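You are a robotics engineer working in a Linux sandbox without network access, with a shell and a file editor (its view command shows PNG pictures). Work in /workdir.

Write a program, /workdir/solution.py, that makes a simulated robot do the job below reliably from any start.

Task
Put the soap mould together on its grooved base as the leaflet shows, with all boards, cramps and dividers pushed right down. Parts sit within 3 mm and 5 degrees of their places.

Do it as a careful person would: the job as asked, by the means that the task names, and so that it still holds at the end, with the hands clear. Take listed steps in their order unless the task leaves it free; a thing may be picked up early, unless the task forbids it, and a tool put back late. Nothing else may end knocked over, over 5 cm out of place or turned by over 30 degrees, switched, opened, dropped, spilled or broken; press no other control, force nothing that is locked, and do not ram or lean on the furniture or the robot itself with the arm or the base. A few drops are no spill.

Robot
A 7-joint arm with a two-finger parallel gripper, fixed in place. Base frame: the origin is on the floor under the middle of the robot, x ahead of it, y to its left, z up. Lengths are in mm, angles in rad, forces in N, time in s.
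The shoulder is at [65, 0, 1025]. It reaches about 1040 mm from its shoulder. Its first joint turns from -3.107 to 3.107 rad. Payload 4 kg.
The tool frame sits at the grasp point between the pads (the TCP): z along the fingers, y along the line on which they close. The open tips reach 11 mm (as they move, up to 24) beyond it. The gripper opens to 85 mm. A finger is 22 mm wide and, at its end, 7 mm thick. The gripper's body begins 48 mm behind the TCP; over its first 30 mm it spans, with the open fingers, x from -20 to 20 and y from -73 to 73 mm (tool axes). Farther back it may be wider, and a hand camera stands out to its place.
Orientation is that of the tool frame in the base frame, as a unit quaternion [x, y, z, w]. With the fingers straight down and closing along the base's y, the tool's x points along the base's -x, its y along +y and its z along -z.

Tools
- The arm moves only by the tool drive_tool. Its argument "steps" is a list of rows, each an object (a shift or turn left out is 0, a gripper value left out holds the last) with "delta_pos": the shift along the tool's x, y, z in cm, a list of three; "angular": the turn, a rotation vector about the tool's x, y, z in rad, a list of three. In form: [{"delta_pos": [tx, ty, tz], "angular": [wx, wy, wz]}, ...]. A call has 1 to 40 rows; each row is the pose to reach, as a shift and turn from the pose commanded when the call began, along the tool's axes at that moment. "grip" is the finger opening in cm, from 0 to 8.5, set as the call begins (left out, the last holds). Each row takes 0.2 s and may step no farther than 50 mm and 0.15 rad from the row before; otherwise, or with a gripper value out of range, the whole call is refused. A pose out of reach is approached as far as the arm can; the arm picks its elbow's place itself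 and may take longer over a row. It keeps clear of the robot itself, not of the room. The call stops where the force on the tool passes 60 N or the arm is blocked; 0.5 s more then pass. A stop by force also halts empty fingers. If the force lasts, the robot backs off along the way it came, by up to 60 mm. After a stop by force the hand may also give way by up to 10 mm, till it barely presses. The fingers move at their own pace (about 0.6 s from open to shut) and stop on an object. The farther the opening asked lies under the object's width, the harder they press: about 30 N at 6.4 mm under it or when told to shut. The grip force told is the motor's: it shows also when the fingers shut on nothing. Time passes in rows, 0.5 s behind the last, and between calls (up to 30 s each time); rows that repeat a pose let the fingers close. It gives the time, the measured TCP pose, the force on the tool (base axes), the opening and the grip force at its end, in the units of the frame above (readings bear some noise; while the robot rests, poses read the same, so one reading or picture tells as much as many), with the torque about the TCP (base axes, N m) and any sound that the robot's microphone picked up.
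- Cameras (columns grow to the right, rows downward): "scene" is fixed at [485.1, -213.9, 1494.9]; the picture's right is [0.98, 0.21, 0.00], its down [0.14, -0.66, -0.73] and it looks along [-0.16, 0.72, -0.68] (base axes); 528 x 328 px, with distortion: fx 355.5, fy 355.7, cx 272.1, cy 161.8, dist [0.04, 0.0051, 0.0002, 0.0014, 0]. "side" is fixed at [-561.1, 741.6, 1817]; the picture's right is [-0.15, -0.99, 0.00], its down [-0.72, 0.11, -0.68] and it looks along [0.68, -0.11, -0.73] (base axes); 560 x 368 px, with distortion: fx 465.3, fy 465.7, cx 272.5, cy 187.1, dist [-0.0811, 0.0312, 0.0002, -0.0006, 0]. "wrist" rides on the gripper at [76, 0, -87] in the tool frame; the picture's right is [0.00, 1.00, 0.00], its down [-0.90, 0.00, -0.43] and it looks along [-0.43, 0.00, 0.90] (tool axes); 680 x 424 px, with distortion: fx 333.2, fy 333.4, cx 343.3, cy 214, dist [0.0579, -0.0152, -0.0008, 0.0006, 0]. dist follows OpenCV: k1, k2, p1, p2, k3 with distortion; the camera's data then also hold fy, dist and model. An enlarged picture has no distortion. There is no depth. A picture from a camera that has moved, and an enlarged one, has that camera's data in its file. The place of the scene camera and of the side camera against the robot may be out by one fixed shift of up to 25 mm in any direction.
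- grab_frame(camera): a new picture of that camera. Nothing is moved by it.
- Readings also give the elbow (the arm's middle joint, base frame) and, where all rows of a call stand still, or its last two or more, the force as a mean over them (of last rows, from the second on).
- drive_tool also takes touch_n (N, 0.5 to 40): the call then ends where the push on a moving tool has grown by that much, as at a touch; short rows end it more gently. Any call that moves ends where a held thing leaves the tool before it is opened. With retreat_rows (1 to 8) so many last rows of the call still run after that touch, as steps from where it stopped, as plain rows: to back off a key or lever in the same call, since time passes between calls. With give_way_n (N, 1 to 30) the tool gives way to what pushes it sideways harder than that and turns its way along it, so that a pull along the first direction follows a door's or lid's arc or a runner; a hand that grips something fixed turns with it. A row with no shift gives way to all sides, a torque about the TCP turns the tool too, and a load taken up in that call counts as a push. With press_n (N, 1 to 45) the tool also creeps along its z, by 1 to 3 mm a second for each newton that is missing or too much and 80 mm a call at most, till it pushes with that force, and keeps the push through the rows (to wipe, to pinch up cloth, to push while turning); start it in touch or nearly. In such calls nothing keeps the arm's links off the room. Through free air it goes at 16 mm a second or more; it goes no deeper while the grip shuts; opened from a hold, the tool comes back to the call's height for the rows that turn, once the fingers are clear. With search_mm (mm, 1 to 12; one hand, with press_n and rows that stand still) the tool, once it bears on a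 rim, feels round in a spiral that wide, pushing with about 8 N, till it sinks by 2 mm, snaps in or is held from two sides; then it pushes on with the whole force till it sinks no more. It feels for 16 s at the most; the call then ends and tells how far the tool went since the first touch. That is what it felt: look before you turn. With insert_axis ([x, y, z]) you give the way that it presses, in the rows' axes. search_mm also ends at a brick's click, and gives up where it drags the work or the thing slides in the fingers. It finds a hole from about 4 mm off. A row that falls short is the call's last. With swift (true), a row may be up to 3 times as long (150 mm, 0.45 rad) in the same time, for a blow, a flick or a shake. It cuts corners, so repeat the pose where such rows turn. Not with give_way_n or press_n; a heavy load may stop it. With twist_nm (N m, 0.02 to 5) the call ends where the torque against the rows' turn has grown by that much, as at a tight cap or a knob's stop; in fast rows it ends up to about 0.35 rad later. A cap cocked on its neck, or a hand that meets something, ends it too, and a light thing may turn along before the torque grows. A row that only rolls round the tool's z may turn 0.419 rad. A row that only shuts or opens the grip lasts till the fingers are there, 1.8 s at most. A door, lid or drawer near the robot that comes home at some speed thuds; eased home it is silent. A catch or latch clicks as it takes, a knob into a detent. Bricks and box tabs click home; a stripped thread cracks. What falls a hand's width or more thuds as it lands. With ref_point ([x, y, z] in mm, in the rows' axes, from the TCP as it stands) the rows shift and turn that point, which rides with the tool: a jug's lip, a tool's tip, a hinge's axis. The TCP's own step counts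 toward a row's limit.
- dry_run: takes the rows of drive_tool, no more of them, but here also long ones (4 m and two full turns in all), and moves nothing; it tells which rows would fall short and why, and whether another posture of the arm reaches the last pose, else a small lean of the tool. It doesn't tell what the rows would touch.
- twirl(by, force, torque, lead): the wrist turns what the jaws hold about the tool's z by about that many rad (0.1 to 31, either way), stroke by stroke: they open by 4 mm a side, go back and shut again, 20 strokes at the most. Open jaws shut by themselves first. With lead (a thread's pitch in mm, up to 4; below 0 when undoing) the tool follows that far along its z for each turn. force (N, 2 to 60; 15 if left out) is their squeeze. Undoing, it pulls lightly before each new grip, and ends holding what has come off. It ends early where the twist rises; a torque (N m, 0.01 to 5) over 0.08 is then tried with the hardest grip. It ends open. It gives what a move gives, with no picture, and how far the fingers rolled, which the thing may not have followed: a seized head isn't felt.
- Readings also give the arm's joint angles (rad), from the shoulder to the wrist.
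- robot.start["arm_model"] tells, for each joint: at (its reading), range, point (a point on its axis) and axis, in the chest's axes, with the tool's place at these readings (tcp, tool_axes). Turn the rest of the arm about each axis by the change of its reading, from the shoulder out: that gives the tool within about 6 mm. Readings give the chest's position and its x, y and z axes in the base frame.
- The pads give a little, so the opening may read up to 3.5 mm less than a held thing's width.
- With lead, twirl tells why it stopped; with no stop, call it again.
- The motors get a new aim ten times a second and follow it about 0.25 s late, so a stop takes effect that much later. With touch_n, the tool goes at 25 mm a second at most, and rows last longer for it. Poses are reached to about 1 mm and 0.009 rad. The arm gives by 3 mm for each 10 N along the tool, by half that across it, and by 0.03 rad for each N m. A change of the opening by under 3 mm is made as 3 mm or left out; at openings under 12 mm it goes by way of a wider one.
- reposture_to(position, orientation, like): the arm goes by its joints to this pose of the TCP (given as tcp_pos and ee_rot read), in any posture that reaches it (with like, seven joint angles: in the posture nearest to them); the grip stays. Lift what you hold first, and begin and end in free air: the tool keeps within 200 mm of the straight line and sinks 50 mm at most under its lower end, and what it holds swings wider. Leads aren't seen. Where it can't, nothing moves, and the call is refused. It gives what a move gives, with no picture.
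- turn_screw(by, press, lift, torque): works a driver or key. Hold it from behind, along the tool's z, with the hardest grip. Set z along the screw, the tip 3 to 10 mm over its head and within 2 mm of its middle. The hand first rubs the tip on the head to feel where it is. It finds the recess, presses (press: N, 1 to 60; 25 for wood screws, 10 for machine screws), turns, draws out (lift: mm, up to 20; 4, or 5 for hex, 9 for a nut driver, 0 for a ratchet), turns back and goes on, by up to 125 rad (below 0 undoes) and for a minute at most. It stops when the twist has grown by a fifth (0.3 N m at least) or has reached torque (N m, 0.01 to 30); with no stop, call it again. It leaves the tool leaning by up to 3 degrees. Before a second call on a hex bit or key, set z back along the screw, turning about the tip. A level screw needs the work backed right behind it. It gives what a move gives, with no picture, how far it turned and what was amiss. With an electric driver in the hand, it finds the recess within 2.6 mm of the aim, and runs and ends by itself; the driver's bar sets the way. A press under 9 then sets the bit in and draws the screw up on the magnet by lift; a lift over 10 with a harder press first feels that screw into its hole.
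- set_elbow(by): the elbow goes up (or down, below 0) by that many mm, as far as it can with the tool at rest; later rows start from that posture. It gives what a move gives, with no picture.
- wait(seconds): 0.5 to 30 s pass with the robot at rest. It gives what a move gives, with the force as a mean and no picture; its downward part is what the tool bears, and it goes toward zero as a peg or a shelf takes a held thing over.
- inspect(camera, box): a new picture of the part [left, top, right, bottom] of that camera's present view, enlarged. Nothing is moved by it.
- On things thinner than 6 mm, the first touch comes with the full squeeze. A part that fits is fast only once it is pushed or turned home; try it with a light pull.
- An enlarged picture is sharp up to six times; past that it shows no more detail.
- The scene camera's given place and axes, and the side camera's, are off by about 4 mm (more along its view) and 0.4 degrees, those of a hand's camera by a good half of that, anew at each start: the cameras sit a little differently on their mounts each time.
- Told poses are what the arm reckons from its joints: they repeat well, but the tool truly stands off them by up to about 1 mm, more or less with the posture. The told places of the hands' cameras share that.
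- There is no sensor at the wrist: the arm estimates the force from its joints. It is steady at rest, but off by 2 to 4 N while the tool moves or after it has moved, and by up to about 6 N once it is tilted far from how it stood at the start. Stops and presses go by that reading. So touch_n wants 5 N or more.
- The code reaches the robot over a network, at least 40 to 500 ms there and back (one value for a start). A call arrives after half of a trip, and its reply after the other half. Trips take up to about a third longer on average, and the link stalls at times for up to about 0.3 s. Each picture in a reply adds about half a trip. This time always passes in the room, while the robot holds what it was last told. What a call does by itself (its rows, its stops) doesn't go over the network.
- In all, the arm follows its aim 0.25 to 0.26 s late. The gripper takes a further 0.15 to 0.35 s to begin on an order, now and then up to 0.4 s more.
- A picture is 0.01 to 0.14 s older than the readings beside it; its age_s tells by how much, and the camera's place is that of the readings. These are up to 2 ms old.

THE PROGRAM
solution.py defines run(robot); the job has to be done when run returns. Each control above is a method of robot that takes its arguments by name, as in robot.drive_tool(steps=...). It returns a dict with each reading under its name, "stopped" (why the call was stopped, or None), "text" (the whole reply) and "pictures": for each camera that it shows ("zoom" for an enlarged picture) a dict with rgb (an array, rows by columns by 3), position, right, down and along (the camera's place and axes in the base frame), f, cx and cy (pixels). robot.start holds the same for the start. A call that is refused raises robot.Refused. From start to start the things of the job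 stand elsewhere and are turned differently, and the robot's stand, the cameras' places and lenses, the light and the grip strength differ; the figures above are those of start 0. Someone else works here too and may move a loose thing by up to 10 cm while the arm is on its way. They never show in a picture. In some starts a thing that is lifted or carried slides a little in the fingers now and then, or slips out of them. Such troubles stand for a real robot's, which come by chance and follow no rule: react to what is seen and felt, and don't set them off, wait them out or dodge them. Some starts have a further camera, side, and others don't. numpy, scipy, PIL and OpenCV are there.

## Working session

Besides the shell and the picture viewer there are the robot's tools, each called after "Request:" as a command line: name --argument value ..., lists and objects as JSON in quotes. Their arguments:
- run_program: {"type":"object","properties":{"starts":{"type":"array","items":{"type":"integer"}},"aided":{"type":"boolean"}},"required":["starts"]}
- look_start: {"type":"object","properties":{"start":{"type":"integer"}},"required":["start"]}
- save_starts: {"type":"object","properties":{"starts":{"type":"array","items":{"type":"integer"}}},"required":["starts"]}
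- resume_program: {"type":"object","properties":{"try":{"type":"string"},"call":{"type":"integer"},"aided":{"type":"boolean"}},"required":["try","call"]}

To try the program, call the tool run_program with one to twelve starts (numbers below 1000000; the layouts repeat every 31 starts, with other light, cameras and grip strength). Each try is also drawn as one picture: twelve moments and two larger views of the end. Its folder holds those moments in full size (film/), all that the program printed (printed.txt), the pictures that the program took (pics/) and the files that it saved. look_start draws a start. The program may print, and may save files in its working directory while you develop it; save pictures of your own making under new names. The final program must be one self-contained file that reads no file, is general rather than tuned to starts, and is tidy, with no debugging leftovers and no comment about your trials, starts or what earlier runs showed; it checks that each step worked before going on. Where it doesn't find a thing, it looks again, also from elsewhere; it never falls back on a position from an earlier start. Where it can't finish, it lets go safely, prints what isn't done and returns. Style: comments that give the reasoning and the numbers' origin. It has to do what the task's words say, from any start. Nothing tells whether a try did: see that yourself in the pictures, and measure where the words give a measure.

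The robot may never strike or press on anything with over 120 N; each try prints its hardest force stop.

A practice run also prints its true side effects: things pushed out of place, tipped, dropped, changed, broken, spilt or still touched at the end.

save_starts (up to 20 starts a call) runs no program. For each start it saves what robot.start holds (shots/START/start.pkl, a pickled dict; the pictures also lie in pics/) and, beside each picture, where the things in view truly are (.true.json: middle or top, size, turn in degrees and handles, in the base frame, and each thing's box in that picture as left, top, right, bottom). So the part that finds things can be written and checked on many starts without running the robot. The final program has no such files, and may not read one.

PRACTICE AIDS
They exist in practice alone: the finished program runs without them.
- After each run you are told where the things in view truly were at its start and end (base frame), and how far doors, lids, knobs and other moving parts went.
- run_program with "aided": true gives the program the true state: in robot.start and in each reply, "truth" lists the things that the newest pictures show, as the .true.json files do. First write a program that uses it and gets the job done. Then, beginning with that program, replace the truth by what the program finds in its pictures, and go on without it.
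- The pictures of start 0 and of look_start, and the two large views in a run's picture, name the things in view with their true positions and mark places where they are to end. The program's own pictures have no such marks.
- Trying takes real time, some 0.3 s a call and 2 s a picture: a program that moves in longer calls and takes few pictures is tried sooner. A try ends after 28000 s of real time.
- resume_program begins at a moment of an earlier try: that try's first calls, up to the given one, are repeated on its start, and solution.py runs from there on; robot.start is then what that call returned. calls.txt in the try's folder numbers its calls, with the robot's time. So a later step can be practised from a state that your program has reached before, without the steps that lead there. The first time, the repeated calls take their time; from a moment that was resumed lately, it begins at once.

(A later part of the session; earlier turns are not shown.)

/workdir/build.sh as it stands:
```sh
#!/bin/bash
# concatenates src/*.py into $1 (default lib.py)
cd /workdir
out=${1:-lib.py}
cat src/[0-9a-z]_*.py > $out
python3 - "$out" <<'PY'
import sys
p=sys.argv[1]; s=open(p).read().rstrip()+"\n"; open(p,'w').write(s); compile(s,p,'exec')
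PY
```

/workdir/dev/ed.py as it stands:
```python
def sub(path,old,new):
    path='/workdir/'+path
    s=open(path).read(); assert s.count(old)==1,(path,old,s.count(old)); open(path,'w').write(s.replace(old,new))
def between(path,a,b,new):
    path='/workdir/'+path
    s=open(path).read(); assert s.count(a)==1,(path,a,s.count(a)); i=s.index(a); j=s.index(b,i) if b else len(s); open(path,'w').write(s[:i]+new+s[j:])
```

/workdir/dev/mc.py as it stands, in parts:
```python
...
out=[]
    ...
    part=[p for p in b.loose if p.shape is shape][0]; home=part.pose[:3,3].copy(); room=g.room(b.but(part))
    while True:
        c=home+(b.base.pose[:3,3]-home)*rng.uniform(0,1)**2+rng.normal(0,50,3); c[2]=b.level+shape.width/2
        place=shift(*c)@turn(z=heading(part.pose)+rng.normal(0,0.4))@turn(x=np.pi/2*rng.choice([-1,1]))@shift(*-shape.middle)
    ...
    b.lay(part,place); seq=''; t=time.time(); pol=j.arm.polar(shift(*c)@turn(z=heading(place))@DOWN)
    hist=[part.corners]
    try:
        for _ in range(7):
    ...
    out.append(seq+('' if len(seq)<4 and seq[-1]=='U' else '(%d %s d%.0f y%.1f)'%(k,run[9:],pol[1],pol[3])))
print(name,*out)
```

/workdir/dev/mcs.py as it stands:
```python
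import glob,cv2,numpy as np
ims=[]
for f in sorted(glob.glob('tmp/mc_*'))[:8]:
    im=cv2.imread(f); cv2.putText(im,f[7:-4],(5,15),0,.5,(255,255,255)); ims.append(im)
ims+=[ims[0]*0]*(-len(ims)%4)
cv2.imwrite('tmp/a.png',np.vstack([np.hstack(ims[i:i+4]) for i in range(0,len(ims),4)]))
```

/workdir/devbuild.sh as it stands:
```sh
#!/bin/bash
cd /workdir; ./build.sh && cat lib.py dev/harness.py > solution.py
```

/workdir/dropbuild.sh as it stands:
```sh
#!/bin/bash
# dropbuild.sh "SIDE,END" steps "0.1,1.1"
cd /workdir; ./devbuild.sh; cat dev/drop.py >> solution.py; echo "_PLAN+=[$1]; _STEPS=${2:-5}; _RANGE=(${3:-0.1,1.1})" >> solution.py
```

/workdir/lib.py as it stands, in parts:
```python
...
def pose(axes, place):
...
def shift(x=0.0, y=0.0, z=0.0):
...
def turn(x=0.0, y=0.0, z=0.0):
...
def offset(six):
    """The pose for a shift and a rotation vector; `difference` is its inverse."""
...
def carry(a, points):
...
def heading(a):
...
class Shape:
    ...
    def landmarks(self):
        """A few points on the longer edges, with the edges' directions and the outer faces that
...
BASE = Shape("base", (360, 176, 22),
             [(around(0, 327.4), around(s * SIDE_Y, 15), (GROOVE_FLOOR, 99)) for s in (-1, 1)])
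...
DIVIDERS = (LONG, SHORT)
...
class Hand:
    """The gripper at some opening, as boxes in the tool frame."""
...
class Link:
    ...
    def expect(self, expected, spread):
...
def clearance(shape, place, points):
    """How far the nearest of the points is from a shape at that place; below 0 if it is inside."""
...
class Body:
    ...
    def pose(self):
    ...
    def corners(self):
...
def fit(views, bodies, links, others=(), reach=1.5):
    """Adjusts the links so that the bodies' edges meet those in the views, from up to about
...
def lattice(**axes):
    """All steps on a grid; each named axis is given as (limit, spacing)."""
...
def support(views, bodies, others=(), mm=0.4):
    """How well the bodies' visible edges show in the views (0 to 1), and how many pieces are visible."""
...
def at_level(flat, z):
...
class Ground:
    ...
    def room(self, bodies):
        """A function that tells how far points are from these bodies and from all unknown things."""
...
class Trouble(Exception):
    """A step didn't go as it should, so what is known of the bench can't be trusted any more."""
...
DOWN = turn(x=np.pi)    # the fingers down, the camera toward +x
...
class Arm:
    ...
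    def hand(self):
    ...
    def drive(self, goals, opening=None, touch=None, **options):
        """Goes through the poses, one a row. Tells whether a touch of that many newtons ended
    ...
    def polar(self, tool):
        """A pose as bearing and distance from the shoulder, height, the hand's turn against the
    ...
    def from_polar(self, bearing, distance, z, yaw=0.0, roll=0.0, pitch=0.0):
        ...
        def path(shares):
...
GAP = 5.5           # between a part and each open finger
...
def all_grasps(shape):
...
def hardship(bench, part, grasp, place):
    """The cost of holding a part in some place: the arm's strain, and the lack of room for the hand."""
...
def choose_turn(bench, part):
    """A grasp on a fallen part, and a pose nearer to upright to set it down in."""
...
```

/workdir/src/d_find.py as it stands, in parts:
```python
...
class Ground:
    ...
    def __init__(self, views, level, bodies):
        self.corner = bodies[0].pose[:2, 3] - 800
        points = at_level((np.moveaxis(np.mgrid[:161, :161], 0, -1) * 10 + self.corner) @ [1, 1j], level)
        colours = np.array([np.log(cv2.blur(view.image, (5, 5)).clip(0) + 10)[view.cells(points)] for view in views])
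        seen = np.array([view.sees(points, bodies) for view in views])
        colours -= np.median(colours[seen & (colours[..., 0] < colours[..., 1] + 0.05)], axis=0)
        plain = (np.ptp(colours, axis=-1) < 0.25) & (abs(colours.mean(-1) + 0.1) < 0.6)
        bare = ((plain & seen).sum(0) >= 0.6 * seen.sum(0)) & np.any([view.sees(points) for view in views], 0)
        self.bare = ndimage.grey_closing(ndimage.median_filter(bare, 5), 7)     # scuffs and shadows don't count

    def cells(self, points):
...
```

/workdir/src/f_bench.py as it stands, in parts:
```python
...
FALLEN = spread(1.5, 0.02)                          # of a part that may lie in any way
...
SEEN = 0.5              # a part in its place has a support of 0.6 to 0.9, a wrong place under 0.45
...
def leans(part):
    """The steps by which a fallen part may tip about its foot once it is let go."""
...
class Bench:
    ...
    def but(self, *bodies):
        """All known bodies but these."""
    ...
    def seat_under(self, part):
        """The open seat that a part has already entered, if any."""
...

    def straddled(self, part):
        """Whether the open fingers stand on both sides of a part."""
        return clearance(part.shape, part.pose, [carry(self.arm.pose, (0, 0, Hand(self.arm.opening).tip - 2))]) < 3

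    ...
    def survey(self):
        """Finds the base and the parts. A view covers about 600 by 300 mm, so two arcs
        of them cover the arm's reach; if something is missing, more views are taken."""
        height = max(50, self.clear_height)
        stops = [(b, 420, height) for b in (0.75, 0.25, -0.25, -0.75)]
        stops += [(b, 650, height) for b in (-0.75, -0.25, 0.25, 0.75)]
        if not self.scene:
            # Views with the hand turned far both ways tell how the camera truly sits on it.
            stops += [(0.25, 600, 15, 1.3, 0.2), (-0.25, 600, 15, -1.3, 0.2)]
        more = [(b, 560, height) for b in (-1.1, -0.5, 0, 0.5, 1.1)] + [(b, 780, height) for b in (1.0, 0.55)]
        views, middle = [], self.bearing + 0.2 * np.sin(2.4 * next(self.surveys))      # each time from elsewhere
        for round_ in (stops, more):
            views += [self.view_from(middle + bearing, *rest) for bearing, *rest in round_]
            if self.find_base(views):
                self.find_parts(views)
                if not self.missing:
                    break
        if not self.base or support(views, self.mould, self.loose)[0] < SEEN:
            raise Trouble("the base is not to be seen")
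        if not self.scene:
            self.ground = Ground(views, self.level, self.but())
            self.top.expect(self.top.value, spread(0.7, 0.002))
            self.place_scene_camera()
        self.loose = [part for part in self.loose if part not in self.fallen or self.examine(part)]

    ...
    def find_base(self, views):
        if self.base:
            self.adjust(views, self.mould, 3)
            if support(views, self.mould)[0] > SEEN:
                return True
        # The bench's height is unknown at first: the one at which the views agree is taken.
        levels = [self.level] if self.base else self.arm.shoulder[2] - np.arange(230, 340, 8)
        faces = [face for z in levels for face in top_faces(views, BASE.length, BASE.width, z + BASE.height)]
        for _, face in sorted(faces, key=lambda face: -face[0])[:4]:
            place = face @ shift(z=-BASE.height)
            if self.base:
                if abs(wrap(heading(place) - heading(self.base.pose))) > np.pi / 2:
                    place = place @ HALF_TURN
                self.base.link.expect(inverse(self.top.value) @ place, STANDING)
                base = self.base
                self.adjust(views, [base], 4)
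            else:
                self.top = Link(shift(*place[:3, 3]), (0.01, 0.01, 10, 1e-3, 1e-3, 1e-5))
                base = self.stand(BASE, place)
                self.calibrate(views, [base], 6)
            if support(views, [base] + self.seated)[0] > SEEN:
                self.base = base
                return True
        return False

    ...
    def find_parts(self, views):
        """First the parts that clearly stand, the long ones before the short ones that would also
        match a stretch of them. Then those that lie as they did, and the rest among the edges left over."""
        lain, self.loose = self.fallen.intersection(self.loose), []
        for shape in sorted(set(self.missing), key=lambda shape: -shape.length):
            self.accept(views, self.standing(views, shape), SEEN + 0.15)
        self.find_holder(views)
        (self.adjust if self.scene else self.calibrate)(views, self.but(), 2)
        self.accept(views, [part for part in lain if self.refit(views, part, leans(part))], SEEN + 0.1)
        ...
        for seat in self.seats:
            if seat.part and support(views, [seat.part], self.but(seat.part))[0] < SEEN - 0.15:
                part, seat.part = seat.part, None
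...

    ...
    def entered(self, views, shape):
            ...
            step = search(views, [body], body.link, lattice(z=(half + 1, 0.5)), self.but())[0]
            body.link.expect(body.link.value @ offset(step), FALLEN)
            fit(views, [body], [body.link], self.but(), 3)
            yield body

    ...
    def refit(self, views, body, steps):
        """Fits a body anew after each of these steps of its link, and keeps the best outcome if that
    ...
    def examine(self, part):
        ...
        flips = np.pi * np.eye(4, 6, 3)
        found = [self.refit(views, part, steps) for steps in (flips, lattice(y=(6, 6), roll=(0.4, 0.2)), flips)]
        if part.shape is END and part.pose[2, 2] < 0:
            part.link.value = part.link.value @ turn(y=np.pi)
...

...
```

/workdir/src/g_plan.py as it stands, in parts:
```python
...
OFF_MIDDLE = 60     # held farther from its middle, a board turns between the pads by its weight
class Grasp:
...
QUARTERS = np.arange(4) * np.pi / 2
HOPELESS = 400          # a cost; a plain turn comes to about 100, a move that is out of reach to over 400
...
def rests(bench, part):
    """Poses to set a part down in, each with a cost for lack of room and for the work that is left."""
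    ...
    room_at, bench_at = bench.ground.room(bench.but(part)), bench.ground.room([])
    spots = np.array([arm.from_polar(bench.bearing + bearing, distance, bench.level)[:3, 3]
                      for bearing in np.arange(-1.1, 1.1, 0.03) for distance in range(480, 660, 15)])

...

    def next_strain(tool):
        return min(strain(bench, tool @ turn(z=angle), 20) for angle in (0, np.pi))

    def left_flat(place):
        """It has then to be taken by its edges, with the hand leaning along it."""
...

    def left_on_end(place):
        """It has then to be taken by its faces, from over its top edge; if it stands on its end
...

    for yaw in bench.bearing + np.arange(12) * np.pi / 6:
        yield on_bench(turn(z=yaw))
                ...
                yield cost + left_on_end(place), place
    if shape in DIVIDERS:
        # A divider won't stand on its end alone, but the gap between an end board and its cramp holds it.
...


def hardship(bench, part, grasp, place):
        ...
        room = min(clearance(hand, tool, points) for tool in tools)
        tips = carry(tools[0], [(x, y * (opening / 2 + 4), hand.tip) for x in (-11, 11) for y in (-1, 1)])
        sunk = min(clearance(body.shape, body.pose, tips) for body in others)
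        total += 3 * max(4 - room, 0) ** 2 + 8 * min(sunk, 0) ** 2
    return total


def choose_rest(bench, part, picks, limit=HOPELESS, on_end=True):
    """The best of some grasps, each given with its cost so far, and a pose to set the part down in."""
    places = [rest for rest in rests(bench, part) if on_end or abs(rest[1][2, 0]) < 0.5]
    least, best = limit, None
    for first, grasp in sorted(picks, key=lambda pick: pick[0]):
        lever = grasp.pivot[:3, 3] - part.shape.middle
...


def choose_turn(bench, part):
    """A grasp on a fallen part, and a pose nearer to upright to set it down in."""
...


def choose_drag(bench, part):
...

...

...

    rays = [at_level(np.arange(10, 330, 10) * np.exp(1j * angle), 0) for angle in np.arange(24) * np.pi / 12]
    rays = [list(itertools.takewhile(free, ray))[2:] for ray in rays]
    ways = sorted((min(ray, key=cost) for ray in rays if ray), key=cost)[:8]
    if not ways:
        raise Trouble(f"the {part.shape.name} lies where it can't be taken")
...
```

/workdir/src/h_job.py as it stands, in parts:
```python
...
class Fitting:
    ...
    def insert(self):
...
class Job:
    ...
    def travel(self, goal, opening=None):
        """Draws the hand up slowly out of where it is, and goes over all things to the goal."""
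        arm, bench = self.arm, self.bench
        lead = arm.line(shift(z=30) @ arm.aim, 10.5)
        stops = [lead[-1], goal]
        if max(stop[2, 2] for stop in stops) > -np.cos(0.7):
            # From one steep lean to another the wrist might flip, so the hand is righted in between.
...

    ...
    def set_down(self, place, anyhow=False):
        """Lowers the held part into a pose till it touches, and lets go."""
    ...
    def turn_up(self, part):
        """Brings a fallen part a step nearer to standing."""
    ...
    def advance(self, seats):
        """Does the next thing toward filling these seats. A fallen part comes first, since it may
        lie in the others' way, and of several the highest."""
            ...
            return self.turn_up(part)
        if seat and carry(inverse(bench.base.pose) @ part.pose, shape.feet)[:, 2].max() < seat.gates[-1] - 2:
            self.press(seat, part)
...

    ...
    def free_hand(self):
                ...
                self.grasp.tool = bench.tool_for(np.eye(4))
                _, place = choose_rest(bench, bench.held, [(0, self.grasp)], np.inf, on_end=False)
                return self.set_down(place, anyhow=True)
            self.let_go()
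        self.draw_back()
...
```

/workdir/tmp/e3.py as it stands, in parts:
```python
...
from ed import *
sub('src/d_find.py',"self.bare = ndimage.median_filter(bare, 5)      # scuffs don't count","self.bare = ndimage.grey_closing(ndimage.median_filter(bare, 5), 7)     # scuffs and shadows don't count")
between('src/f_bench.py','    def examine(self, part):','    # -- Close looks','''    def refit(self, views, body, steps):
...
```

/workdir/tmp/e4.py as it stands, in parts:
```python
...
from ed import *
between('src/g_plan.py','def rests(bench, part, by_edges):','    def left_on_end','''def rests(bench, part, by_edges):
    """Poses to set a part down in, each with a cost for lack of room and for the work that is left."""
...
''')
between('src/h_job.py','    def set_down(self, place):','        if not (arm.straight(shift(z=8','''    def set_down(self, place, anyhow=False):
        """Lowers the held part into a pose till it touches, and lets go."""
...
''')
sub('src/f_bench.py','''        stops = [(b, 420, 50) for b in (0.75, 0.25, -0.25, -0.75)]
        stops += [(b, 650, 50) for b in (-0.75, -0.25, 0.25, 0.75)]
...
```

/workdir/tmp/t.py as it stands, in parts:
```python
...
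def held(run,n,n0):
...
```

View /workdir/tmp/a.png

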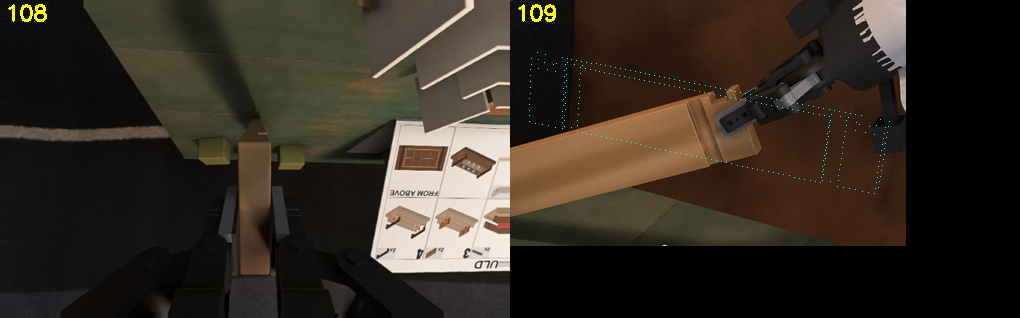

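```bash
cd /workdir && cat > tmp/e.py <<'E'
import sys; sys.path.insert(0,'dev')
from ed import *
sub('src/g_plan.py','(x, y * (opening / 2 + 4), hand.tip) for x in (-11, 11) for y in (-1, 1)]','(x, y * (opening / 2 + 7), hand.tip - 1) for x in (-10, 10) for y in (-1, 1)]')
sub('src/g_plan.py','8 * min(sunk, 0) ** 2','30 * min(sunk, 0) ** 2')
between('src/g_plan.py','    rays = [at_level(np.arange(10, 330','    if not ways:','''    angles = heading(place) + np.arange(24) * np.pi / 12
    rays = [list(itertools.takewhile(free, at_level(np.arange(10, 330, 10) * np.exp(1j * a), 0)))[1:] for a in angles]
    ways = sorted((min(ray, key=cost) for ray in rays if ray), key=cost)
''')
sub('src/f_bench.py','support(views, self.mould, self.loose)[0] < SEEN','support(views, [self.base], self.but(self.base))[0] < SEEN')
sub('src/f_bench.py','''            if support(views, self.mould)[0] > SEEN:''','''            if support(views, [self.base], self.seated)[0] > SEEN:''')
sub('src/f_bench.py','support(views, [base] + self.seated)[0] > SEEN','support(views, [base], self.seated)[0] > SEEN')
sub('src/f_bench.py','self.but(seat.part))[0] < SEEN - 0.15:','self.but(seat.part))[0] < SEEN:')
sub('src/f_bench.py','''            body.link.expect(body.link.value @ offset(step), FALLEN)
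            fit(views, [body], [body.link], self.but(), 3)
''','''            body.link.expect(body.link.value @ offset(step), FALLEN)
            self.refit(views, body, leans(body)[::2])
''')
sub('src/f_bench.py','''        found = [self.refit(views, part, steps) for steps in (flips, lattice(y=(6, 6), roll=(0.4, 0.2)), flips)]
''','''        rounds = flips, lattice(y=(6, 6), roll=(0.4, 0.2)), lattice(x=(30, 10)), flips
        found = [self.refit(views, part, steps) for steps in rounds]
''')
sub('src/f_bench.py','''    def straddled(self, part):''','''    def on_base(self, part):
        points = carry(part.pose, part.shape.outline) * (1, 1, 0) + (0, 0, self.level + 8)
        return clearance(BASE, self.base.pose, points) < -3

    def next_parts(self, shape):
        """The loose parts to go on with, for seats of this shape. Any that has fallen onto the base
        or against something comes first, from the top down; one that lies flat can wait for room."""
        parts = [part for part in self.loose if part.shape is shape]
        urgent = [part for part in self.fallen.intersection(self.loose) if (part in parts or self.on_base(part))
                  and part.corners[:, 2].max() > self.level + part.shape.width + 4]
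        if urgent:
            return [max(urgent, key=lambda part: (not self.seat_under(part), part.corners[:, 2].mean()))]
        return [part for part in parts if part.upright] or parts

    def straddled(self, part):''')
between('src/h_job.py','''        """Does the next thing toward filling these seats.''','        if seat and carry(','''        """Does the next thing toward filling these seats."""
        bench, shape = self.bench, seats[0].shape
        if not (parts := bench.next_parts(shape)):
            raise Trouble(f"a {shape.name} is not to be found")
        part, seat = parts[0], bench.seat_under(parts[0])
        if not (seat or part.upright and part.shape is shape):
            return self.turn_up(part)
''')
sub('src/h_job.py','part.pose, shape.feet)[:, 2].max() < seat.gates[-1] - 2','part.pose, part.shape.feet)[:, 2].max() < seat.gates[-1] - 2')
E
python3 tmp/e.py; grep -n "other.part" src/*.py
```

```text
src/g_plan.py:13:    let go `early` by so many mm where they would otherwise meet another part.
src/g_plan.py:42:            real.append(carry(inverse(base.pose) @ other.part.pose @ inverse(other.place), drawn[-1]))
```

```bash
cd /workdir && cat > tmp/e.py <<'E'
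import sys; sys.path.insert(0,'dev')
from ed import *
sub('src/f_bench.py','''        urgent = [part for part in self.fallen.intersection(self.loose) if (part in parts or self.on_base(part))
''','''        urgent = [part for part in self.fallen.intersection(self.loose)
                  if (part in parts or self.on_base(part) and not self.seat_under(part))
''')
sub('src/h_job.py','if not (seat or part.upright and part.shape is shape):','if not (part.upright and part.shape is shape):')
sub('src/h_job.py','part.pose, part.shape.feet)[:, 2].max() < seat.gates[-1] - 2','part.pose, shape.feet)[:, 2].max() < seat.gates[-1] - 2')
sub('src/h_job.py','''                _, place = choose_rest(bench, bench.held, [(0, self.grasp)], np.inf, on_end=False)
                return self.set_down(place, anyhow=True)
''','''                plan = choose_rest(bench, bench.held, [(0, self.grasp)], 3 * HOPELESS, on_end=HOPELESS)
                return self.set_down(plan[1] if plan else bench.held.pose, anyhow=True)
''')
sub('src/g_plan.py','limit=HOPELESS, on_end=True):','limit=HOPELESS, on_end=0):')
sub('src/g_plan.py','''    """The best of some grasps, each given with its cost so far, and a pose to set the part down in."""
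    places = [rest for rest in rests(bench, part) if on_end or abs(rest[1][2, 0]) < 0.5]
''','''    """The best of some grasps, each given with its cost so far, and a pose to set the part down in.
    `on_end` is a further cost for standing the part on its end."""
    places = [(cost + on_end * abs(place[2, 0]), place) for cost, place in rests(bench, part)]
''')
E
python3 tmp/e.py; ./build.sh; rm -f tmp/mc_*; for s in SIDE END; do OMP_NUM_THREADS=1 timeout 560 python3 dev/mc.py $s 40 1 & done; wait; grep -h "held thing left" runs/0[23]*/log.txt | grep drive | sed -E 's/.*\]x([0-9]+).*row ([0-9]+).*/\2\/\1/' | tr '\n' ' '; ./dropbuild.sh "SIDE,SIDE" 1 "0.15,0.55"
```

```text
END EU EU FEU EU EU EU FEU EU EU EU EU FEU EU EU EU EU EU EU EU EU EU EU EU EU EU EU EU FEU EU EU EU FEU EU EU FEU FFFFFFF(35 15 d602 y-2.7) FEU EU EU FEU
5/11 6/6 4/8 4/17 7/8 4/4 7/33 14/28 6/26 6/33 12/13 8/33 7/21 9/15 26/33 7/13 17/25 7/11 25/29 6/39 2/4 4/4 3/8 5/39 4/18 9/26 13/14 11/14 7/14 8/14 5/14 12/39 9/32 7/34 7/26 
```

```bash
cd /workdir && python3 - <<'E'
import sys; sys.path.insert(0,'dev')
from ed import *
sub('dev/mc.py',"    hist=[part.corners]\n","    if len(sys.argv)>4 and k!=int(sys.argv[4]): continue\n    hist=[part.corners]\n")
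sub('dev/mc.py',"print(name,*out)","""    print(out[-1],end=' ',flush=True)
    if len(sys.argv)>4: break
print()""")
E
cat > tmp/q.py <<'E'
import sys; sys.argv=['','END','40','1','35']
exec(open('dev/mc.py').read())
np.set_printoptions(precision=2,suppress=True,linewidth=200)
R=list(rests(b,part)); print(j.arm.polar(shift(*part.corners.mean(0))@turn(z=heading(part.pose))@DOWN))
print([(round(c),round(j.arm.polar(shift(*carry(p,shape.middle))@DOWN)[1])) for c,p in R if abs(p[2,0])>.5])
print(sorted([round(c) for c,p in R if abs(p[2,1])>.5])[:5])
ways = [grasp for grasp in all_grasps(part.shape) if (part.pose @ grasp.tool)[2, 2] < -0.3 and clearance(Hand(grasp.width + 2 * GAP), grasp.tool, part.shape.outline) > 3]
P=sorted([(g.cost+hardship(b,part,g,part.pose),i) for i,g in enumerate(ways)])
for c,i in [x for x in P if abs(ways[x[1]].pitch)>0.5][:6]:
    g=ways[i]; best=min((l+hardship(b,part,g,p),l) for l,p in R if abs(p[2,1])<.5 and (p@g.tool)[2,2]<-.3)
    print('%.0f'%c,round(g.x),g.pitch,round(g.depth),round(g.width),np.round(best))
t=time.time(); choose_turn(b,part); print(time.time()-t)
E
python3 tmp/q.py; timeout 400 python3 dev/mc.py SIDE 40 1; python3 dev/mcs.py
```

```text
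FFFFFFF(35 15 d602 y-2.7) 
[  1.46 570.   742.37   1.54   0.     0.  ]
[(10935, 600), (384, 600), (10221, 570), (7783, 570), (5137, 555), (648, 555), (656, 555), (86, 555), (87, 570), (87, 570), (87, 585), (1353, 585), (384, 600), (10935, 600), (7783, 570), (10221, 570), (648, 555), (5137, 555), (86, 555), (656, 555), (87, 570), (87, 570), (1353, 585), (87, 585)]
[296, 296, 296, 296, 473]
11 0 0.78 11 55 [392. 384.]
13 -15 0.78 11 55 [392. 384.]
13 14 0.78 11 55 [392. 384.]
13 14 0.78 11 55 [656. 648.]
16 29 0.78 11 55 [462. 384.]
16 29 0.78 11 55 [656. 648.]
0.5193724632263184
EU dEU EU FEU EU EU dEU EU ddEU(8 3 d692 y-0.4) EU EU EU EU dddEU(13 6 d764 y-0.4) EU EU EU dEU dEU EU EU EU EU FEU EU EU EU EU EU 
```

View /workdir/tmp/a.png

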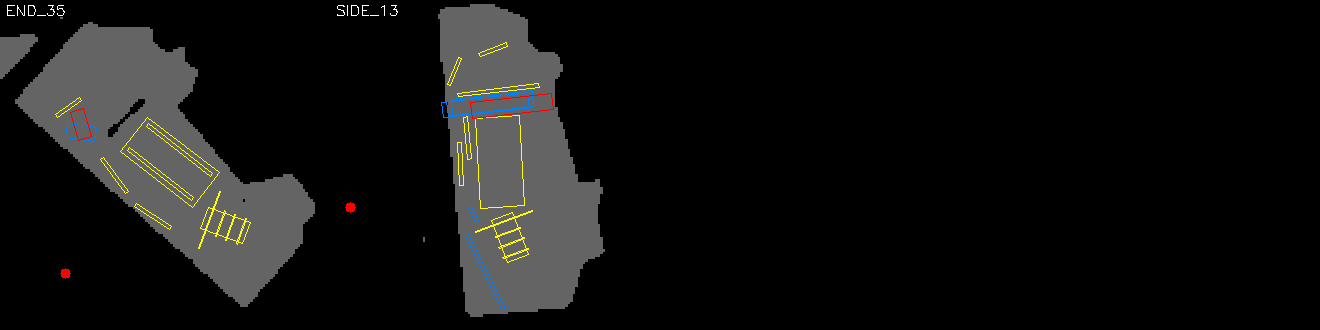

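```bash
cd /workdir && cat > tmp/e.py <<'E'
import sys; sys.path.insert(0,'dev')
from ed import *
sub('src/d_find.py','''        self.bare = ndimage.grey_closing(ndimage.median_filter(bare, 5), 7)     # scuffs and shadows don't count
''','''        # Scuffs don't count, nor do the deep shadows between parts.
        bare, self.bare = ndimage.grey_closing(ndimage.median_filter(bare, 5), 7), np.ones_like(bare)
        self.bare = bare | ndimage.binary_fill_holes(bare) & (self.room(bodies)(points) < 45)
''')
between('src/g_plan.py','    spots = np.array([arm.from_polar','    def next_strain','''    arcs = np.array([[arm.from_polar(bench.bearing + bearing, distance, bench.level)[:3, 3]
                      for bearing in np.arange(-1.1, 1.1, 0.03)] for distance in range(490, 670, 15)])

    def on_bench(lie):
        """The best spots, one near, one midway and one far. Should the part topple there, it had
        better not go over the bench's edge."""
        points = carry(lie, shape.landmarks[0] - shape.middle)
        toppled = np.outer((0.7, -0.7), lie[:3, 1]) * np.ptp(points[:, 2])
        for spots in arcs.reshape(3, -1, 3):
            costs = (1500 / (room_at(spots[:, None] + points).min(1).clip(0, 90) + 2)
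                     + 50 * (bench_at(spots[:, None] + toppled).min(1) < 5))
            spot = np.argmin(costs + 0.01 * np.linalg.norm(spots - bench.base.pose[:3, 3], axis=1))
            yield costs[spot], shift(*spots[spot]) @ shift(z=-points[:, 2].min()) @ lie @ shift(*-shape.middle)

''')
between('src/g_plan.py','    for yaw in bench.bearing + np.arange(12)','    if shape in DIVIDERS:','''    for yaw in np.arange(24) * np.pi / 12:
        yield from on_bench(turn(z=yaw))
        for angle in QUARTERS[1::2]:
            yield from ((cost + left_flat(place), place) for cost, place in on_bench(turn(z=yaw) @ turn(x=angle)))
            if shape not in DIVIDERS:
                yield from ((cost + left_on_end(place), place) for cost, place in on_bench(turn(z=yaw) @ turn(y=angle)))
''')
between('src/g_plan.py','    places = [(cost + on_end','def choose_turn','''    places = sorted(((cost + on_end * abs(place[2, 0]), place) for cost, place in rests(bench, part)), key=by_cost)
    least, best = limit, None
    for first, grasp in sorted(picks, key=by_cost):
        lever = grasp.pivot[:3, 3] - part.shape.middle
        for left, place in itertools.takewhile(lambda rest: first + rest[0] < least, places):
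            steady = abs(lever[0]) < OFF_MIDDLE + 10 or place[2, :3] @ lever > OFF_MIDDLE     # balanced, or hanging
            if steady and (place @ grasp.tool)[2, 2] < -0.3:
                total = first + left + hardship(bench, part, grasp, place)
                if total < least:
                    least, best = total, (grasp, place)
    return best


''')
sub('src/g_plan.py','def choose_rest(','''def by_cost(option):
    return option[0]


def choose_rest(''')
sub('dev/mc.py',"    while True:\n","    for _ in range(3000):\n")
E
python3 tmp/e.py; ./build.sh; rm -f tmp/mc_*; python3 tmp/q.py | sed -n '1p;$p'; for s in SIDE END; do OMP_NUM_THREADS=1 timeout 500 python3 dev/mc.py $s 40 1 > tmp/mc$s.txt & done; wait; cat tmp/mcSIDE.txt tmp/mcEND.txt;  ./dropbuild.sh "SIDE,SIDE" 1 "0.15,0.55"
```

```text
EU 
0.8414113521575928
EU EU EU EU X(4 4 d659 y-0.2) ddddddd(5 12 d757 y-0.5) EU EU EU ddddddd(9 12 d811 y-0.4) EU EU EU EU EU EU X(16 3 d645 y0.2) dEU EU FEU FEU EU X(22 0 d772 y-0.6) EU EU EU X(26 10 d574 y-0.2) ddEU(27 6 d702 y-0.5) EU dEU EU ddEU(31 15 d660 y-0.4) EU dEU ddddddd(34 0 d750 y-0.4) dEU EU EU EU EU 
EU EU EU EU EU EU FEU EU EU EU EU FEU EU EU EU EU EU EU EU EU EU EU EU EU EU EU EU EU EU EU EU EU EU EU FEU EU EU EU EU EU 
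```

Request:
run_program --starts '[31,32,33,34,36,37,39,40]' --aided true

```text
start 31: the program ran to its end; ended at 504 s after 226 calls; force stops 0; side effects: none; picture: runs/039_start31/film.png
truly, at the start (base frame, mm): grooved mould base middle [446.0, 563.0, 755.0], turned -46.0 degrees; long mould side middle [242.0, 668.0, 775.0], turned 53.0 degrees; short mould end middle [53.0, 782.0, 771.0], turned 26.0 degrees; dark wooden cramp middle [412.0, 373.0, 766.0], turned 66.0 degrees; long mould side middle [187.0, 683.0, 775.0], turned 49.0 degrees; short mould end middle [98.0, 676.0, 771.0], turned -35.0 degrees; dark wooden cramp middle [271.0, 522.0, 766.0], turned 44.0 degrees; long white divider middle [594.0, 336.0, 787.0], turned 32.0 degrees; short white divider middle [618.0, 298.0, 787.0], turned -58.0 degrees; short white divider middle [641.0, 260.0, 787.0], turned -58.0 degrees; short white divider middle [665.0, 221.0, 787.0], turned -58.0 degrees; divider holder middle [630.0, 279.0, 759.0], turned -58.0 degrees
truly, at the end (base frame, mm): grooved mould base middle [446.0, 563.0, 755.0], turned -46.0 degrees; long mould side middle [402.0, 520.0, 790.0], turned -46.0 degrees; short mould end middle [53.0, 782.0, 771.0], turned 26.0 degrees; dark wooden cramp middle [412.0, 373.0, 766.0], turned 66.0 degrees; long mould side middle [491.0, 606.0, 790.0], turned 134.0 degrees; short mould end middle [98.0, 676.0, 771.0], turned -35.0 degrees; dark wooden cramp middle [271.0, 522.0, 766.0], turned 44.0 degrees; long white divider middle [594.0, 336.0, 787.0], turned 32.0 degrees; short white divider middle [618.0, 298.0, 787.0], turned -58.0 degrees; short white divider middle [641.0, 260.0, 787.0], turned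 -58.0 degrees; short white divider middle [665.0, 221.0, 787.0], turned -58.0 degrees; divider holder middle [630.0, 279.0, 759.0], turned -58.0 degrees
real 536 s ['33:arm falls short', '51:row 5: held thing left tool; commanded p', '81:arm falls short', '104:row 5: held thing left tool; commanded p']

start 32: the program ran to its end; ended at 450 s after 309 calls; force stops 0; side effects: none; picture: runs/039_start32/film.png
truly, at the start (base frame, mm): grooved mould base middle [440.0, 413.0, 746.0], turned -52.0 degrees; long mould side middle [267.0, 551.0, 766.0], turned 42.0 degrees; short mould end middle [117.0, 669.0, 763.0], turned 151.0 degrees; dark wooden cramp middle [398.0, 257.0, 757.0], turned 40.0 degrees; long mould side middle [230.0, 600.0, 766.0], turned 39.0 degrees; short mould end middle [274.0, 785.0, 763.0], turned 174.0 degrees; dark wooden cramp middle [229.0, 369.0, 757.0], turned 55.0 degrees; long white divider middle [597.0, 164.0, 778.0], turned 61.0 degrees; short white divider middle [636.0, 143.0, 778.0], turned -29.0 degrees; short white divider middle [676.0, 121.0, 778.0], turned -29.0 degrees; short white divider middle [715.0, 99.0, 778.0], turned -29.0 degrees; divider holder middle [656.0, 132.0, 750.0], turned -29.0 degrees; leaflet middle [605.0, 608.0, 868.0], turned -51.0 degrees
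truly, at the end (base frame, mm): grooved mould base middle [440.0, 413.0, 746.0], turned -52.0 degrees; long mould side middle [489.0, 451.0, 781.0], turned 128.0 degrees; short mould end middle [117.0, 669.0, 763.0], turned 151.0 degrees; dark wooden cramp middle [398.0, 257.0, 757.0], turned 40.0 degrees; long mould side middle [391.0, 375.0, 781.0], turned -52.0 degrees; short mould end middle [274.0, 785.0, 763.0], turned 174.0 degrees; dark wooden cramp middle [229.0, 369.0, 757.0], turned 55.0 degrees; long white divider middle [597.0, 164.0, 778.0], turned 61.0 degrees; short white divider middle [636.0, 143.0, 778.0], turned -29.0 degrees; short white divider middle [676.0, 121.0, 778.0], turned -29.0 degrees; short white divider middle [715.0, 99.0, 778.0], turned -29.0 degrees; divider holder middle [656.0, 132.0, 750.0], turned -29.0 degrees; leaflet middle [605.0, 608.0, 868.0], turned -51.0 degrees
real 509 s ['38:DROP ng side 0.36', '83:down0', '110:down2', '181:down0', '208:down2', '238:DROP ng side 0.34']

start 33: the program ran to its end; ended at 331 s after 196 calls; force stops 0; side effects: none; picture: runs/039_start33/film.png
truly, at the start (base frame, mm): grooved mould base middle [473.0, 441.0, 761.0], turned -39.0 degrees; long mould side middle [291.0, 584.0, 781.0], turned 50.0 degrees; short mould end middle [210.0, 741.0, 777.0], turned 40.0 degrees; dark wooden cramp middle [471.0, 235.0, 772.0], turned 64.0 degrees; long mould side middle [283.0, 661.0, 781.0], turned 49.0 degrees; short mould end middle [132.0, 637.0, 777.0], turned 121.0 degrees; dark wooden cramp middle [280.0, 387.0, 772.0], turned 15.0 degrees; long white divider middle [639.0, 201.0, 793.0], turned 53.0 degrees; short white divider middle [675.0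, 174.0, 793.0], turned -37.0 degrees; short white divider middle [711.0, 147.0, 793.0], turned -37.0 degrees; short white divider middle [747.0, 120.0, 793.0], turned -37.0 degrees
truly, at the end (base frame, mm): grooved mould base middle [473.0, 441.0, 761.0], turned -39.0 degrees; long mould side middle [435.0, 393.0, 796.0], turned -39.0 degrees; short mould end middle [210.0, 741.0, 777.0], turned 40.0 degrees; dark wooden cramp middle [471.0, 235.0, 772.0], turned 64.0 degrees; long mould side middle [512.0, 490.0, 796.0], turned 141.0 degrees; short mould end middle [132.0, 637.0, 777.0], turned 121.0 degrees; dark wooden cramp middle [268.0, 380.0, 758.0], turned -168.0 degrees; long white divider middle [639.0, 201.0, 793.0], turned 53.0 degrees; short white divider middle [675.0, 174.0, 793.0], turned -37.0 degrees; short white divider middle [711.0, 147.0, 793.0], turned -37.0 degrees; short white divider middle [747.0, 120.0, 793.0], turned -37.0 degrees; divider holder middle [693.0, 160.0, 765.0], turned -37.0 degrees; leaflet middle [650.0, 589.0, 882.0], turned -46.0 degrees
real 368 s ['38:DROP ng side 0.31', '71:DROP ng side 0.31']

start 34: the program ran to its end; ended at 403 s after 241 calls; force stops 0; side effects: none; picture: runs/039_start34/film.png
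truly, at the start (base frame, mm): grooved mould base middle [511.0, 441.0, 743.0], turned -48.0 degrees; long mould side middle [360.0, 598.0, 763.0], turned 38.0 degrees; short mould end middle [248.0, 768.0, 760.0], turned 162.0 degrees; dark wooden cramp middle [428.0, 260.0, 754.0], turned 38.0 degrees; long mould side middle [328.0, 617.0, 763.0], turned 40.0 degrees; short mould end middle [256.0, 625.0, 760.0], turned 143.0 degrees; dark wooden cramp middle [312.0, 410.0, 754.0], turned 41.0 degrees; long white divider middle [642.0, 189.0, 775.0], turned 51.0 degrees; short white divider middle [676.0, 160.0, 775.0], turned -39.0 degrees; short white divider middle [711.0, 131.0, 775.0], turned -39.0 degrees; short white divider middle [746.0, 103.0, 775.0], turned -39.0 degrees
truly, at the end (base frame, mm): grooved mould base middle [510.0, 441.0, 743.0], turned -48.0 degrees; long mould side middle [556.0, 483.0, 778.0], turned 132.0 degrees; short mould end middle [248.0, 768.0, 760.0], turned 162.0 degrees; dark wooden cramp middle [428.0, 260.0, 754.0], turned 38.0 degrees; long mould side middle [464.0, 399.0, 778.0], turned -48.0 degrees; short mould end middle [256.0, 625.0, 760.0], turned 143.0 degrees; dark wooden cramp middle [312.0, 409.0, 754.0], turned 42.0 degrees; long white divider middle [642.0, 189.0, 775.0], turned 51.0 degrees; short white divider middle [676.0, 160.0, 775.0], turned -39.0 degrees; short white divider middle [711.0, 131.0, 775.0], turned -39.0 degrees; short white divider middle [746.0, 103.0, 775.0], turned -39.0 degrees; divider holder middle [694.0, 146.0, 747.0], turned -39.0 degrees; leaflet middle [775.0, 553.0, 865.0], turned -29.0 degrees
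real 456 s ['38:DROP ng side 0.47', '76:down0', '102:down2', '119:long side is no longer where it was', '158:DROP ng side 0.41']

start 36: the program ran to its end; ended at 559 s after 301 calls; force stops 0; side effects: none; picture: runs/039_start36/film.png
truly, at the start (base frame, mm): grooved mould base middle [531.0, 377.0, 759.0], turned -52.0 degrees; long mould side middle [395.0, 570.0, 779.0], turned 45.0 degrees; short mould end middle [105.0, 598.0, 775.0], turned -151.0 degrees; dark wooden cramp middle [450.0, 179.0, 770.0], turned 32.0 degrees; long mould side middle [360.0, 639.0, 779.0], turned 43.0 degrees; short mould end middle [202.0, 709.0, 775.0], turned -1.0 degrees; dark wooden cramp middle [322.0, 339.0, 770.0], turned 53.0 degrees; long white divider middle [696.0, 173.0, 791.0], turned 33.0 degrees; short white divider middle [720.0, 135.0, 791.0], turned -57.0 degrees; short white divider middle [745.0, 97.0, 791.0], turned -57.0 degrees; short white divider middle [770.0, 60.0, 791.0], turned -57.0 degrees
truly, at the end (base frame, mm): grooved mould base middle [531.0, 377.0, 759.0], turned -52.0 degrees; long mould side middle [483.0, 338.0, 794.0], turned -51.0 degrees; short mould end middle [105.0, 598.0, 775.0], turned -151.0 degrees; dark wooden cramp middle [450.0, 179.0, 770.0], turned 32.0 degrees; long mould side middle [579.0, 415.0, 794.0], turned 128.0 degrees; short mould end middle [202.0, 709.0, 775.0], turned -1.0 degrees; dark wooden cramp middle [322.0, 339.0, 770.0], turned 53.0 degrees; long white divider middle [696.0, 173.0, 791.0], turned 33.0 degrees; short white divider middle [720.0, 135.0, 791.0], turned -57.0 degrees; short white divider middle [745.0, 97.0, 791.0], turned -57.0 degrees; short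 white divider middle [770.0, 60.0, 791.0], turned -57.0 degrees; divider holder middle [733.0, 116.0, 763.0], turned -57.0 degrees
real 578 s ['38:DROP ng side 0.47', '80:DROP ng side 0.33', '126:down0', '153:down2', '210:down0', '237:down2']

start 37: the program ran to its end; ended at 527 s after 288 calls; force stops 0; side effects: none; picture: runs/039_start37/film.png
truly, at the start (base frame, mm): grooved mould base middle [660.0, 180.0, 751.0], turned -87.0 degrees; long mould side middle [650.0, 414.0, 771.0], turned 9.0 degrees; short mould end middle [478.0, 542.0, 768.0], turned 158.0 degrees; dark wooden cramp middle [503.0, 173.0, 762.0], turned 2.0 degrees; long mould side middle [654.0, 468.0, 771.0], turned 7.0 degrees; short mould end middle [634.0, 628.0, 768.0], turned 111.0 degrees; dark wooden cramp middle [532.0, 277.0, 762.0], turned 5.0 degrees; long white divider middle [676.0, -59.0, 783.0], turned 20.0 degrees; short white divider middle [692.0, -101.0, 783.0], turned -70.0 degrees; short white divider middle [707.0, -143.0, 783.0], turned -70.0 degrees; short white divider middle [723.0, -185.0, 783.0], turned -70.0 degrees
truly, at the end (base frame, mm): grooved mould base middle [660.0, 180.0, 751.0], turned -87.0 degrees; long mould side middle [721.0, 183.0, 786.0], turned 93.0 degrees; short mould end middle [478.0, 542.0, 768.0], turned 158.0 degrees; dark wooden cramp middle [503.0, 173.0, 762.0], turned 2.0 degrees; long mould side middle [598.0, 177.0, 786.0], turned -87.0 degrees; short mould end middle [634.0, 628.0, 768.0], turned 111.0 degrees; dark wooden cramp middle [532.0, 277.0, 762.0], turned 5.0 degrees; long white divider middle [676.0, -59.0, 783.0], turned 20.0 degrees; short white divider middle [692.0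, -101.0, 783.0], turned -70.0 degrees; short white divider middle [707.0, -143.0, 783.0], turned -70.0 degrees; short white divider middle [723.0, -185.0, 783.0], turned -70.0 degrees; divider holder middle [700.0, -122.0, 755.0], turned -70.0 degrees
real 536 s ['39:DROP ng side 0.29', '116:down0', '117:row 12: held thing left tool; commanded ', '118:down1', '122:long side is not in fingers', '124:long side is not in fingers', '126:long side is not in fingers', '164:down0', '191:down2', '222:DROP ng side 0.18']

start 39: the program ran to its end; ended at 397 s after 234 calls; force stops 0; side effects: none; picture: runs/039_start39/film.png
truly, at the start (base frame, mm): grooved mould base middle [473.0, 441.0, 753.0], turned -45.0 degrees; long mould side middle [321.0, 600.0, 773.0], turned 42.0 degrees; short mould end middle [157.0, 582.0, 769.0], turned -40.0 degrees; dark wooden cramp middle [438.0, 212.0, 764.0], turned 40.0 degrees; long mould side middle [250.0, 610.0, 773.0], turned 42.0 degrees; short mould end middle [154.0, 678.0, 769.0], turned 109.0 degrees; dark wooden cramp middle [315.0, 398.0, 764.0], turned -143.0 degrees; long white divider middle [611.0, 179.0, 785.0], turned 26.0 degrees; short white divider middle [631.0, 139.0, 785.0], turned -64.0 degrees; short white divider middle [650.0, 98.0, 785.0], turned -64.0 degrees; short white divider middle [670.0, 58.0, 785.0], turned -64.0 degrees
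truly, at the end (base frame, mm): grooved mould base middle [473.0, 441.0, 753.0], turned -45.0 degrees; long mould side middle [430.0, 397.0, 788.0], turned -45.0 degrees; short mould end middle [157.0, 582.0, 769.0], turned -40.0 degrees; dark wooden cramp middle [438.0, 212.0, 764.0], turned 40.0 degrees; long mould side middle [517.0, 485.0, 788.0], turned 135.0 degrees; short mould end middle [154.0, 678.0, 769.0], turned 109.0 degrees; dark wooden cramp middle [302.0, 381.0, 750.0], turned 24.0 degrees; long white divider middle [611.0, 179.0, 785.0], turned 26.0 degrees; short white divider middle [631.0, 139.0, 785.0], turned -64.0 degrees; short white divider middle [650.0, 98.0, 785.0], turned -64.0 degrees; short white divider middle [670.0, 58.0, 785.0], turned -64.0 degrees; divider holder middle [641.0, 118.0, 757.0], turned -64.0 degrees
real 451 s ['38:DROP ng side 0.25', '77:DROP ng side 0.38', '146:down0', '174:down2']

start 40: the program ran to its end; ended at 405 s after 246 calls; force stops 0; side effects: none; picture: runs/039_start40/film.png
truly, at the start (base frame, mm): grooved mould base middle [476.0, 524.0, 756.0], turned -47.0 degrees; long mould side middle [277.0, 660.0, 776.0], turned 35.0 degrees; short mould end middle [219.0, 831.0, 772.0], turned -147.0 degrees; dark wooden cramp middle [349.0, 332.0, 767.0], turned 39.0 degrees; long mould side middle [240.0, 708.0, 776.0], turned 38.0 degrees; short mould end middle [89.0, 716.0, 772.0], turned 143.0 degrees; dark wooden cramp middle [339.0, 439.0, 767.0], turned 47.0 degrees; long white divider middle [591.0, 259.0, 788.0], turned 21.0 degrees; short white divider middle [608.0, 217.0, 788.0], turned -69.0 degrees; short white divider middle [624.0, 175.0, 788.0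], turned -69.0 degrees; short white divider middle [640.0, 133.0, 788.0], turned -69.0 degrees
truly, at the end (base frame, mm): grooved mould base middle [476.0, 524.0, 756.0], turned -47.0 degrees; long mould side middle [522.0, 566.0, 791.0], turned 133.0 degrees; short mould end middle [219.0, 831.0, 772.0], turned -147.0 degrees; dark wooden cramp middle [349.0, 332.0, 767.0], turned 39.0 degrees; long mould side middle [431.0, 482.0, 791.0], turned -47.0 degrees; short mould end middle [89.0, 716.0, 772.0], turned 143.0 degrees; dark wooden cramp middle [339.0, 439.0, 767.0], turned 47.0 degrees; long white divider middle [591.0, 259.0, 788.0], turned 21.0 degrees; short white divider middle [608.0, 217.0, 788.0], turned -69.0 degrees; short white divider middle [624.0, 175.0, 788.0], turned -69.0 degrees; short white divider middle [640.0, 133.0, 788.0], turned -69.0 degrees; divider holder middle [616.0, 196.0, 760.0], turned -69.0 degrees
real 462 s ['39:DROP ng side 0.22', '87:DROP ng side 0.35', '162:down0', '188:down2']
```

```bash
cd /workdir && cat > tmp/e.py <<'E'
import sys; sys.path.insert(0,'dev')
from ed import *
sub('src/h_job.py','''        arm, bench = self.arm, self.bench
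        if arm.empty:
            bench.held''','''        arm, bench = self.arm, self.bench
        arm.drive([arm.aim] * 3)        # fingers that have just lost a part need that long to shut
        if arm.empty:
            bench.held''')
E
python3 tmp/e.py; ./devbuild.sh
```

```text
(no output)
```

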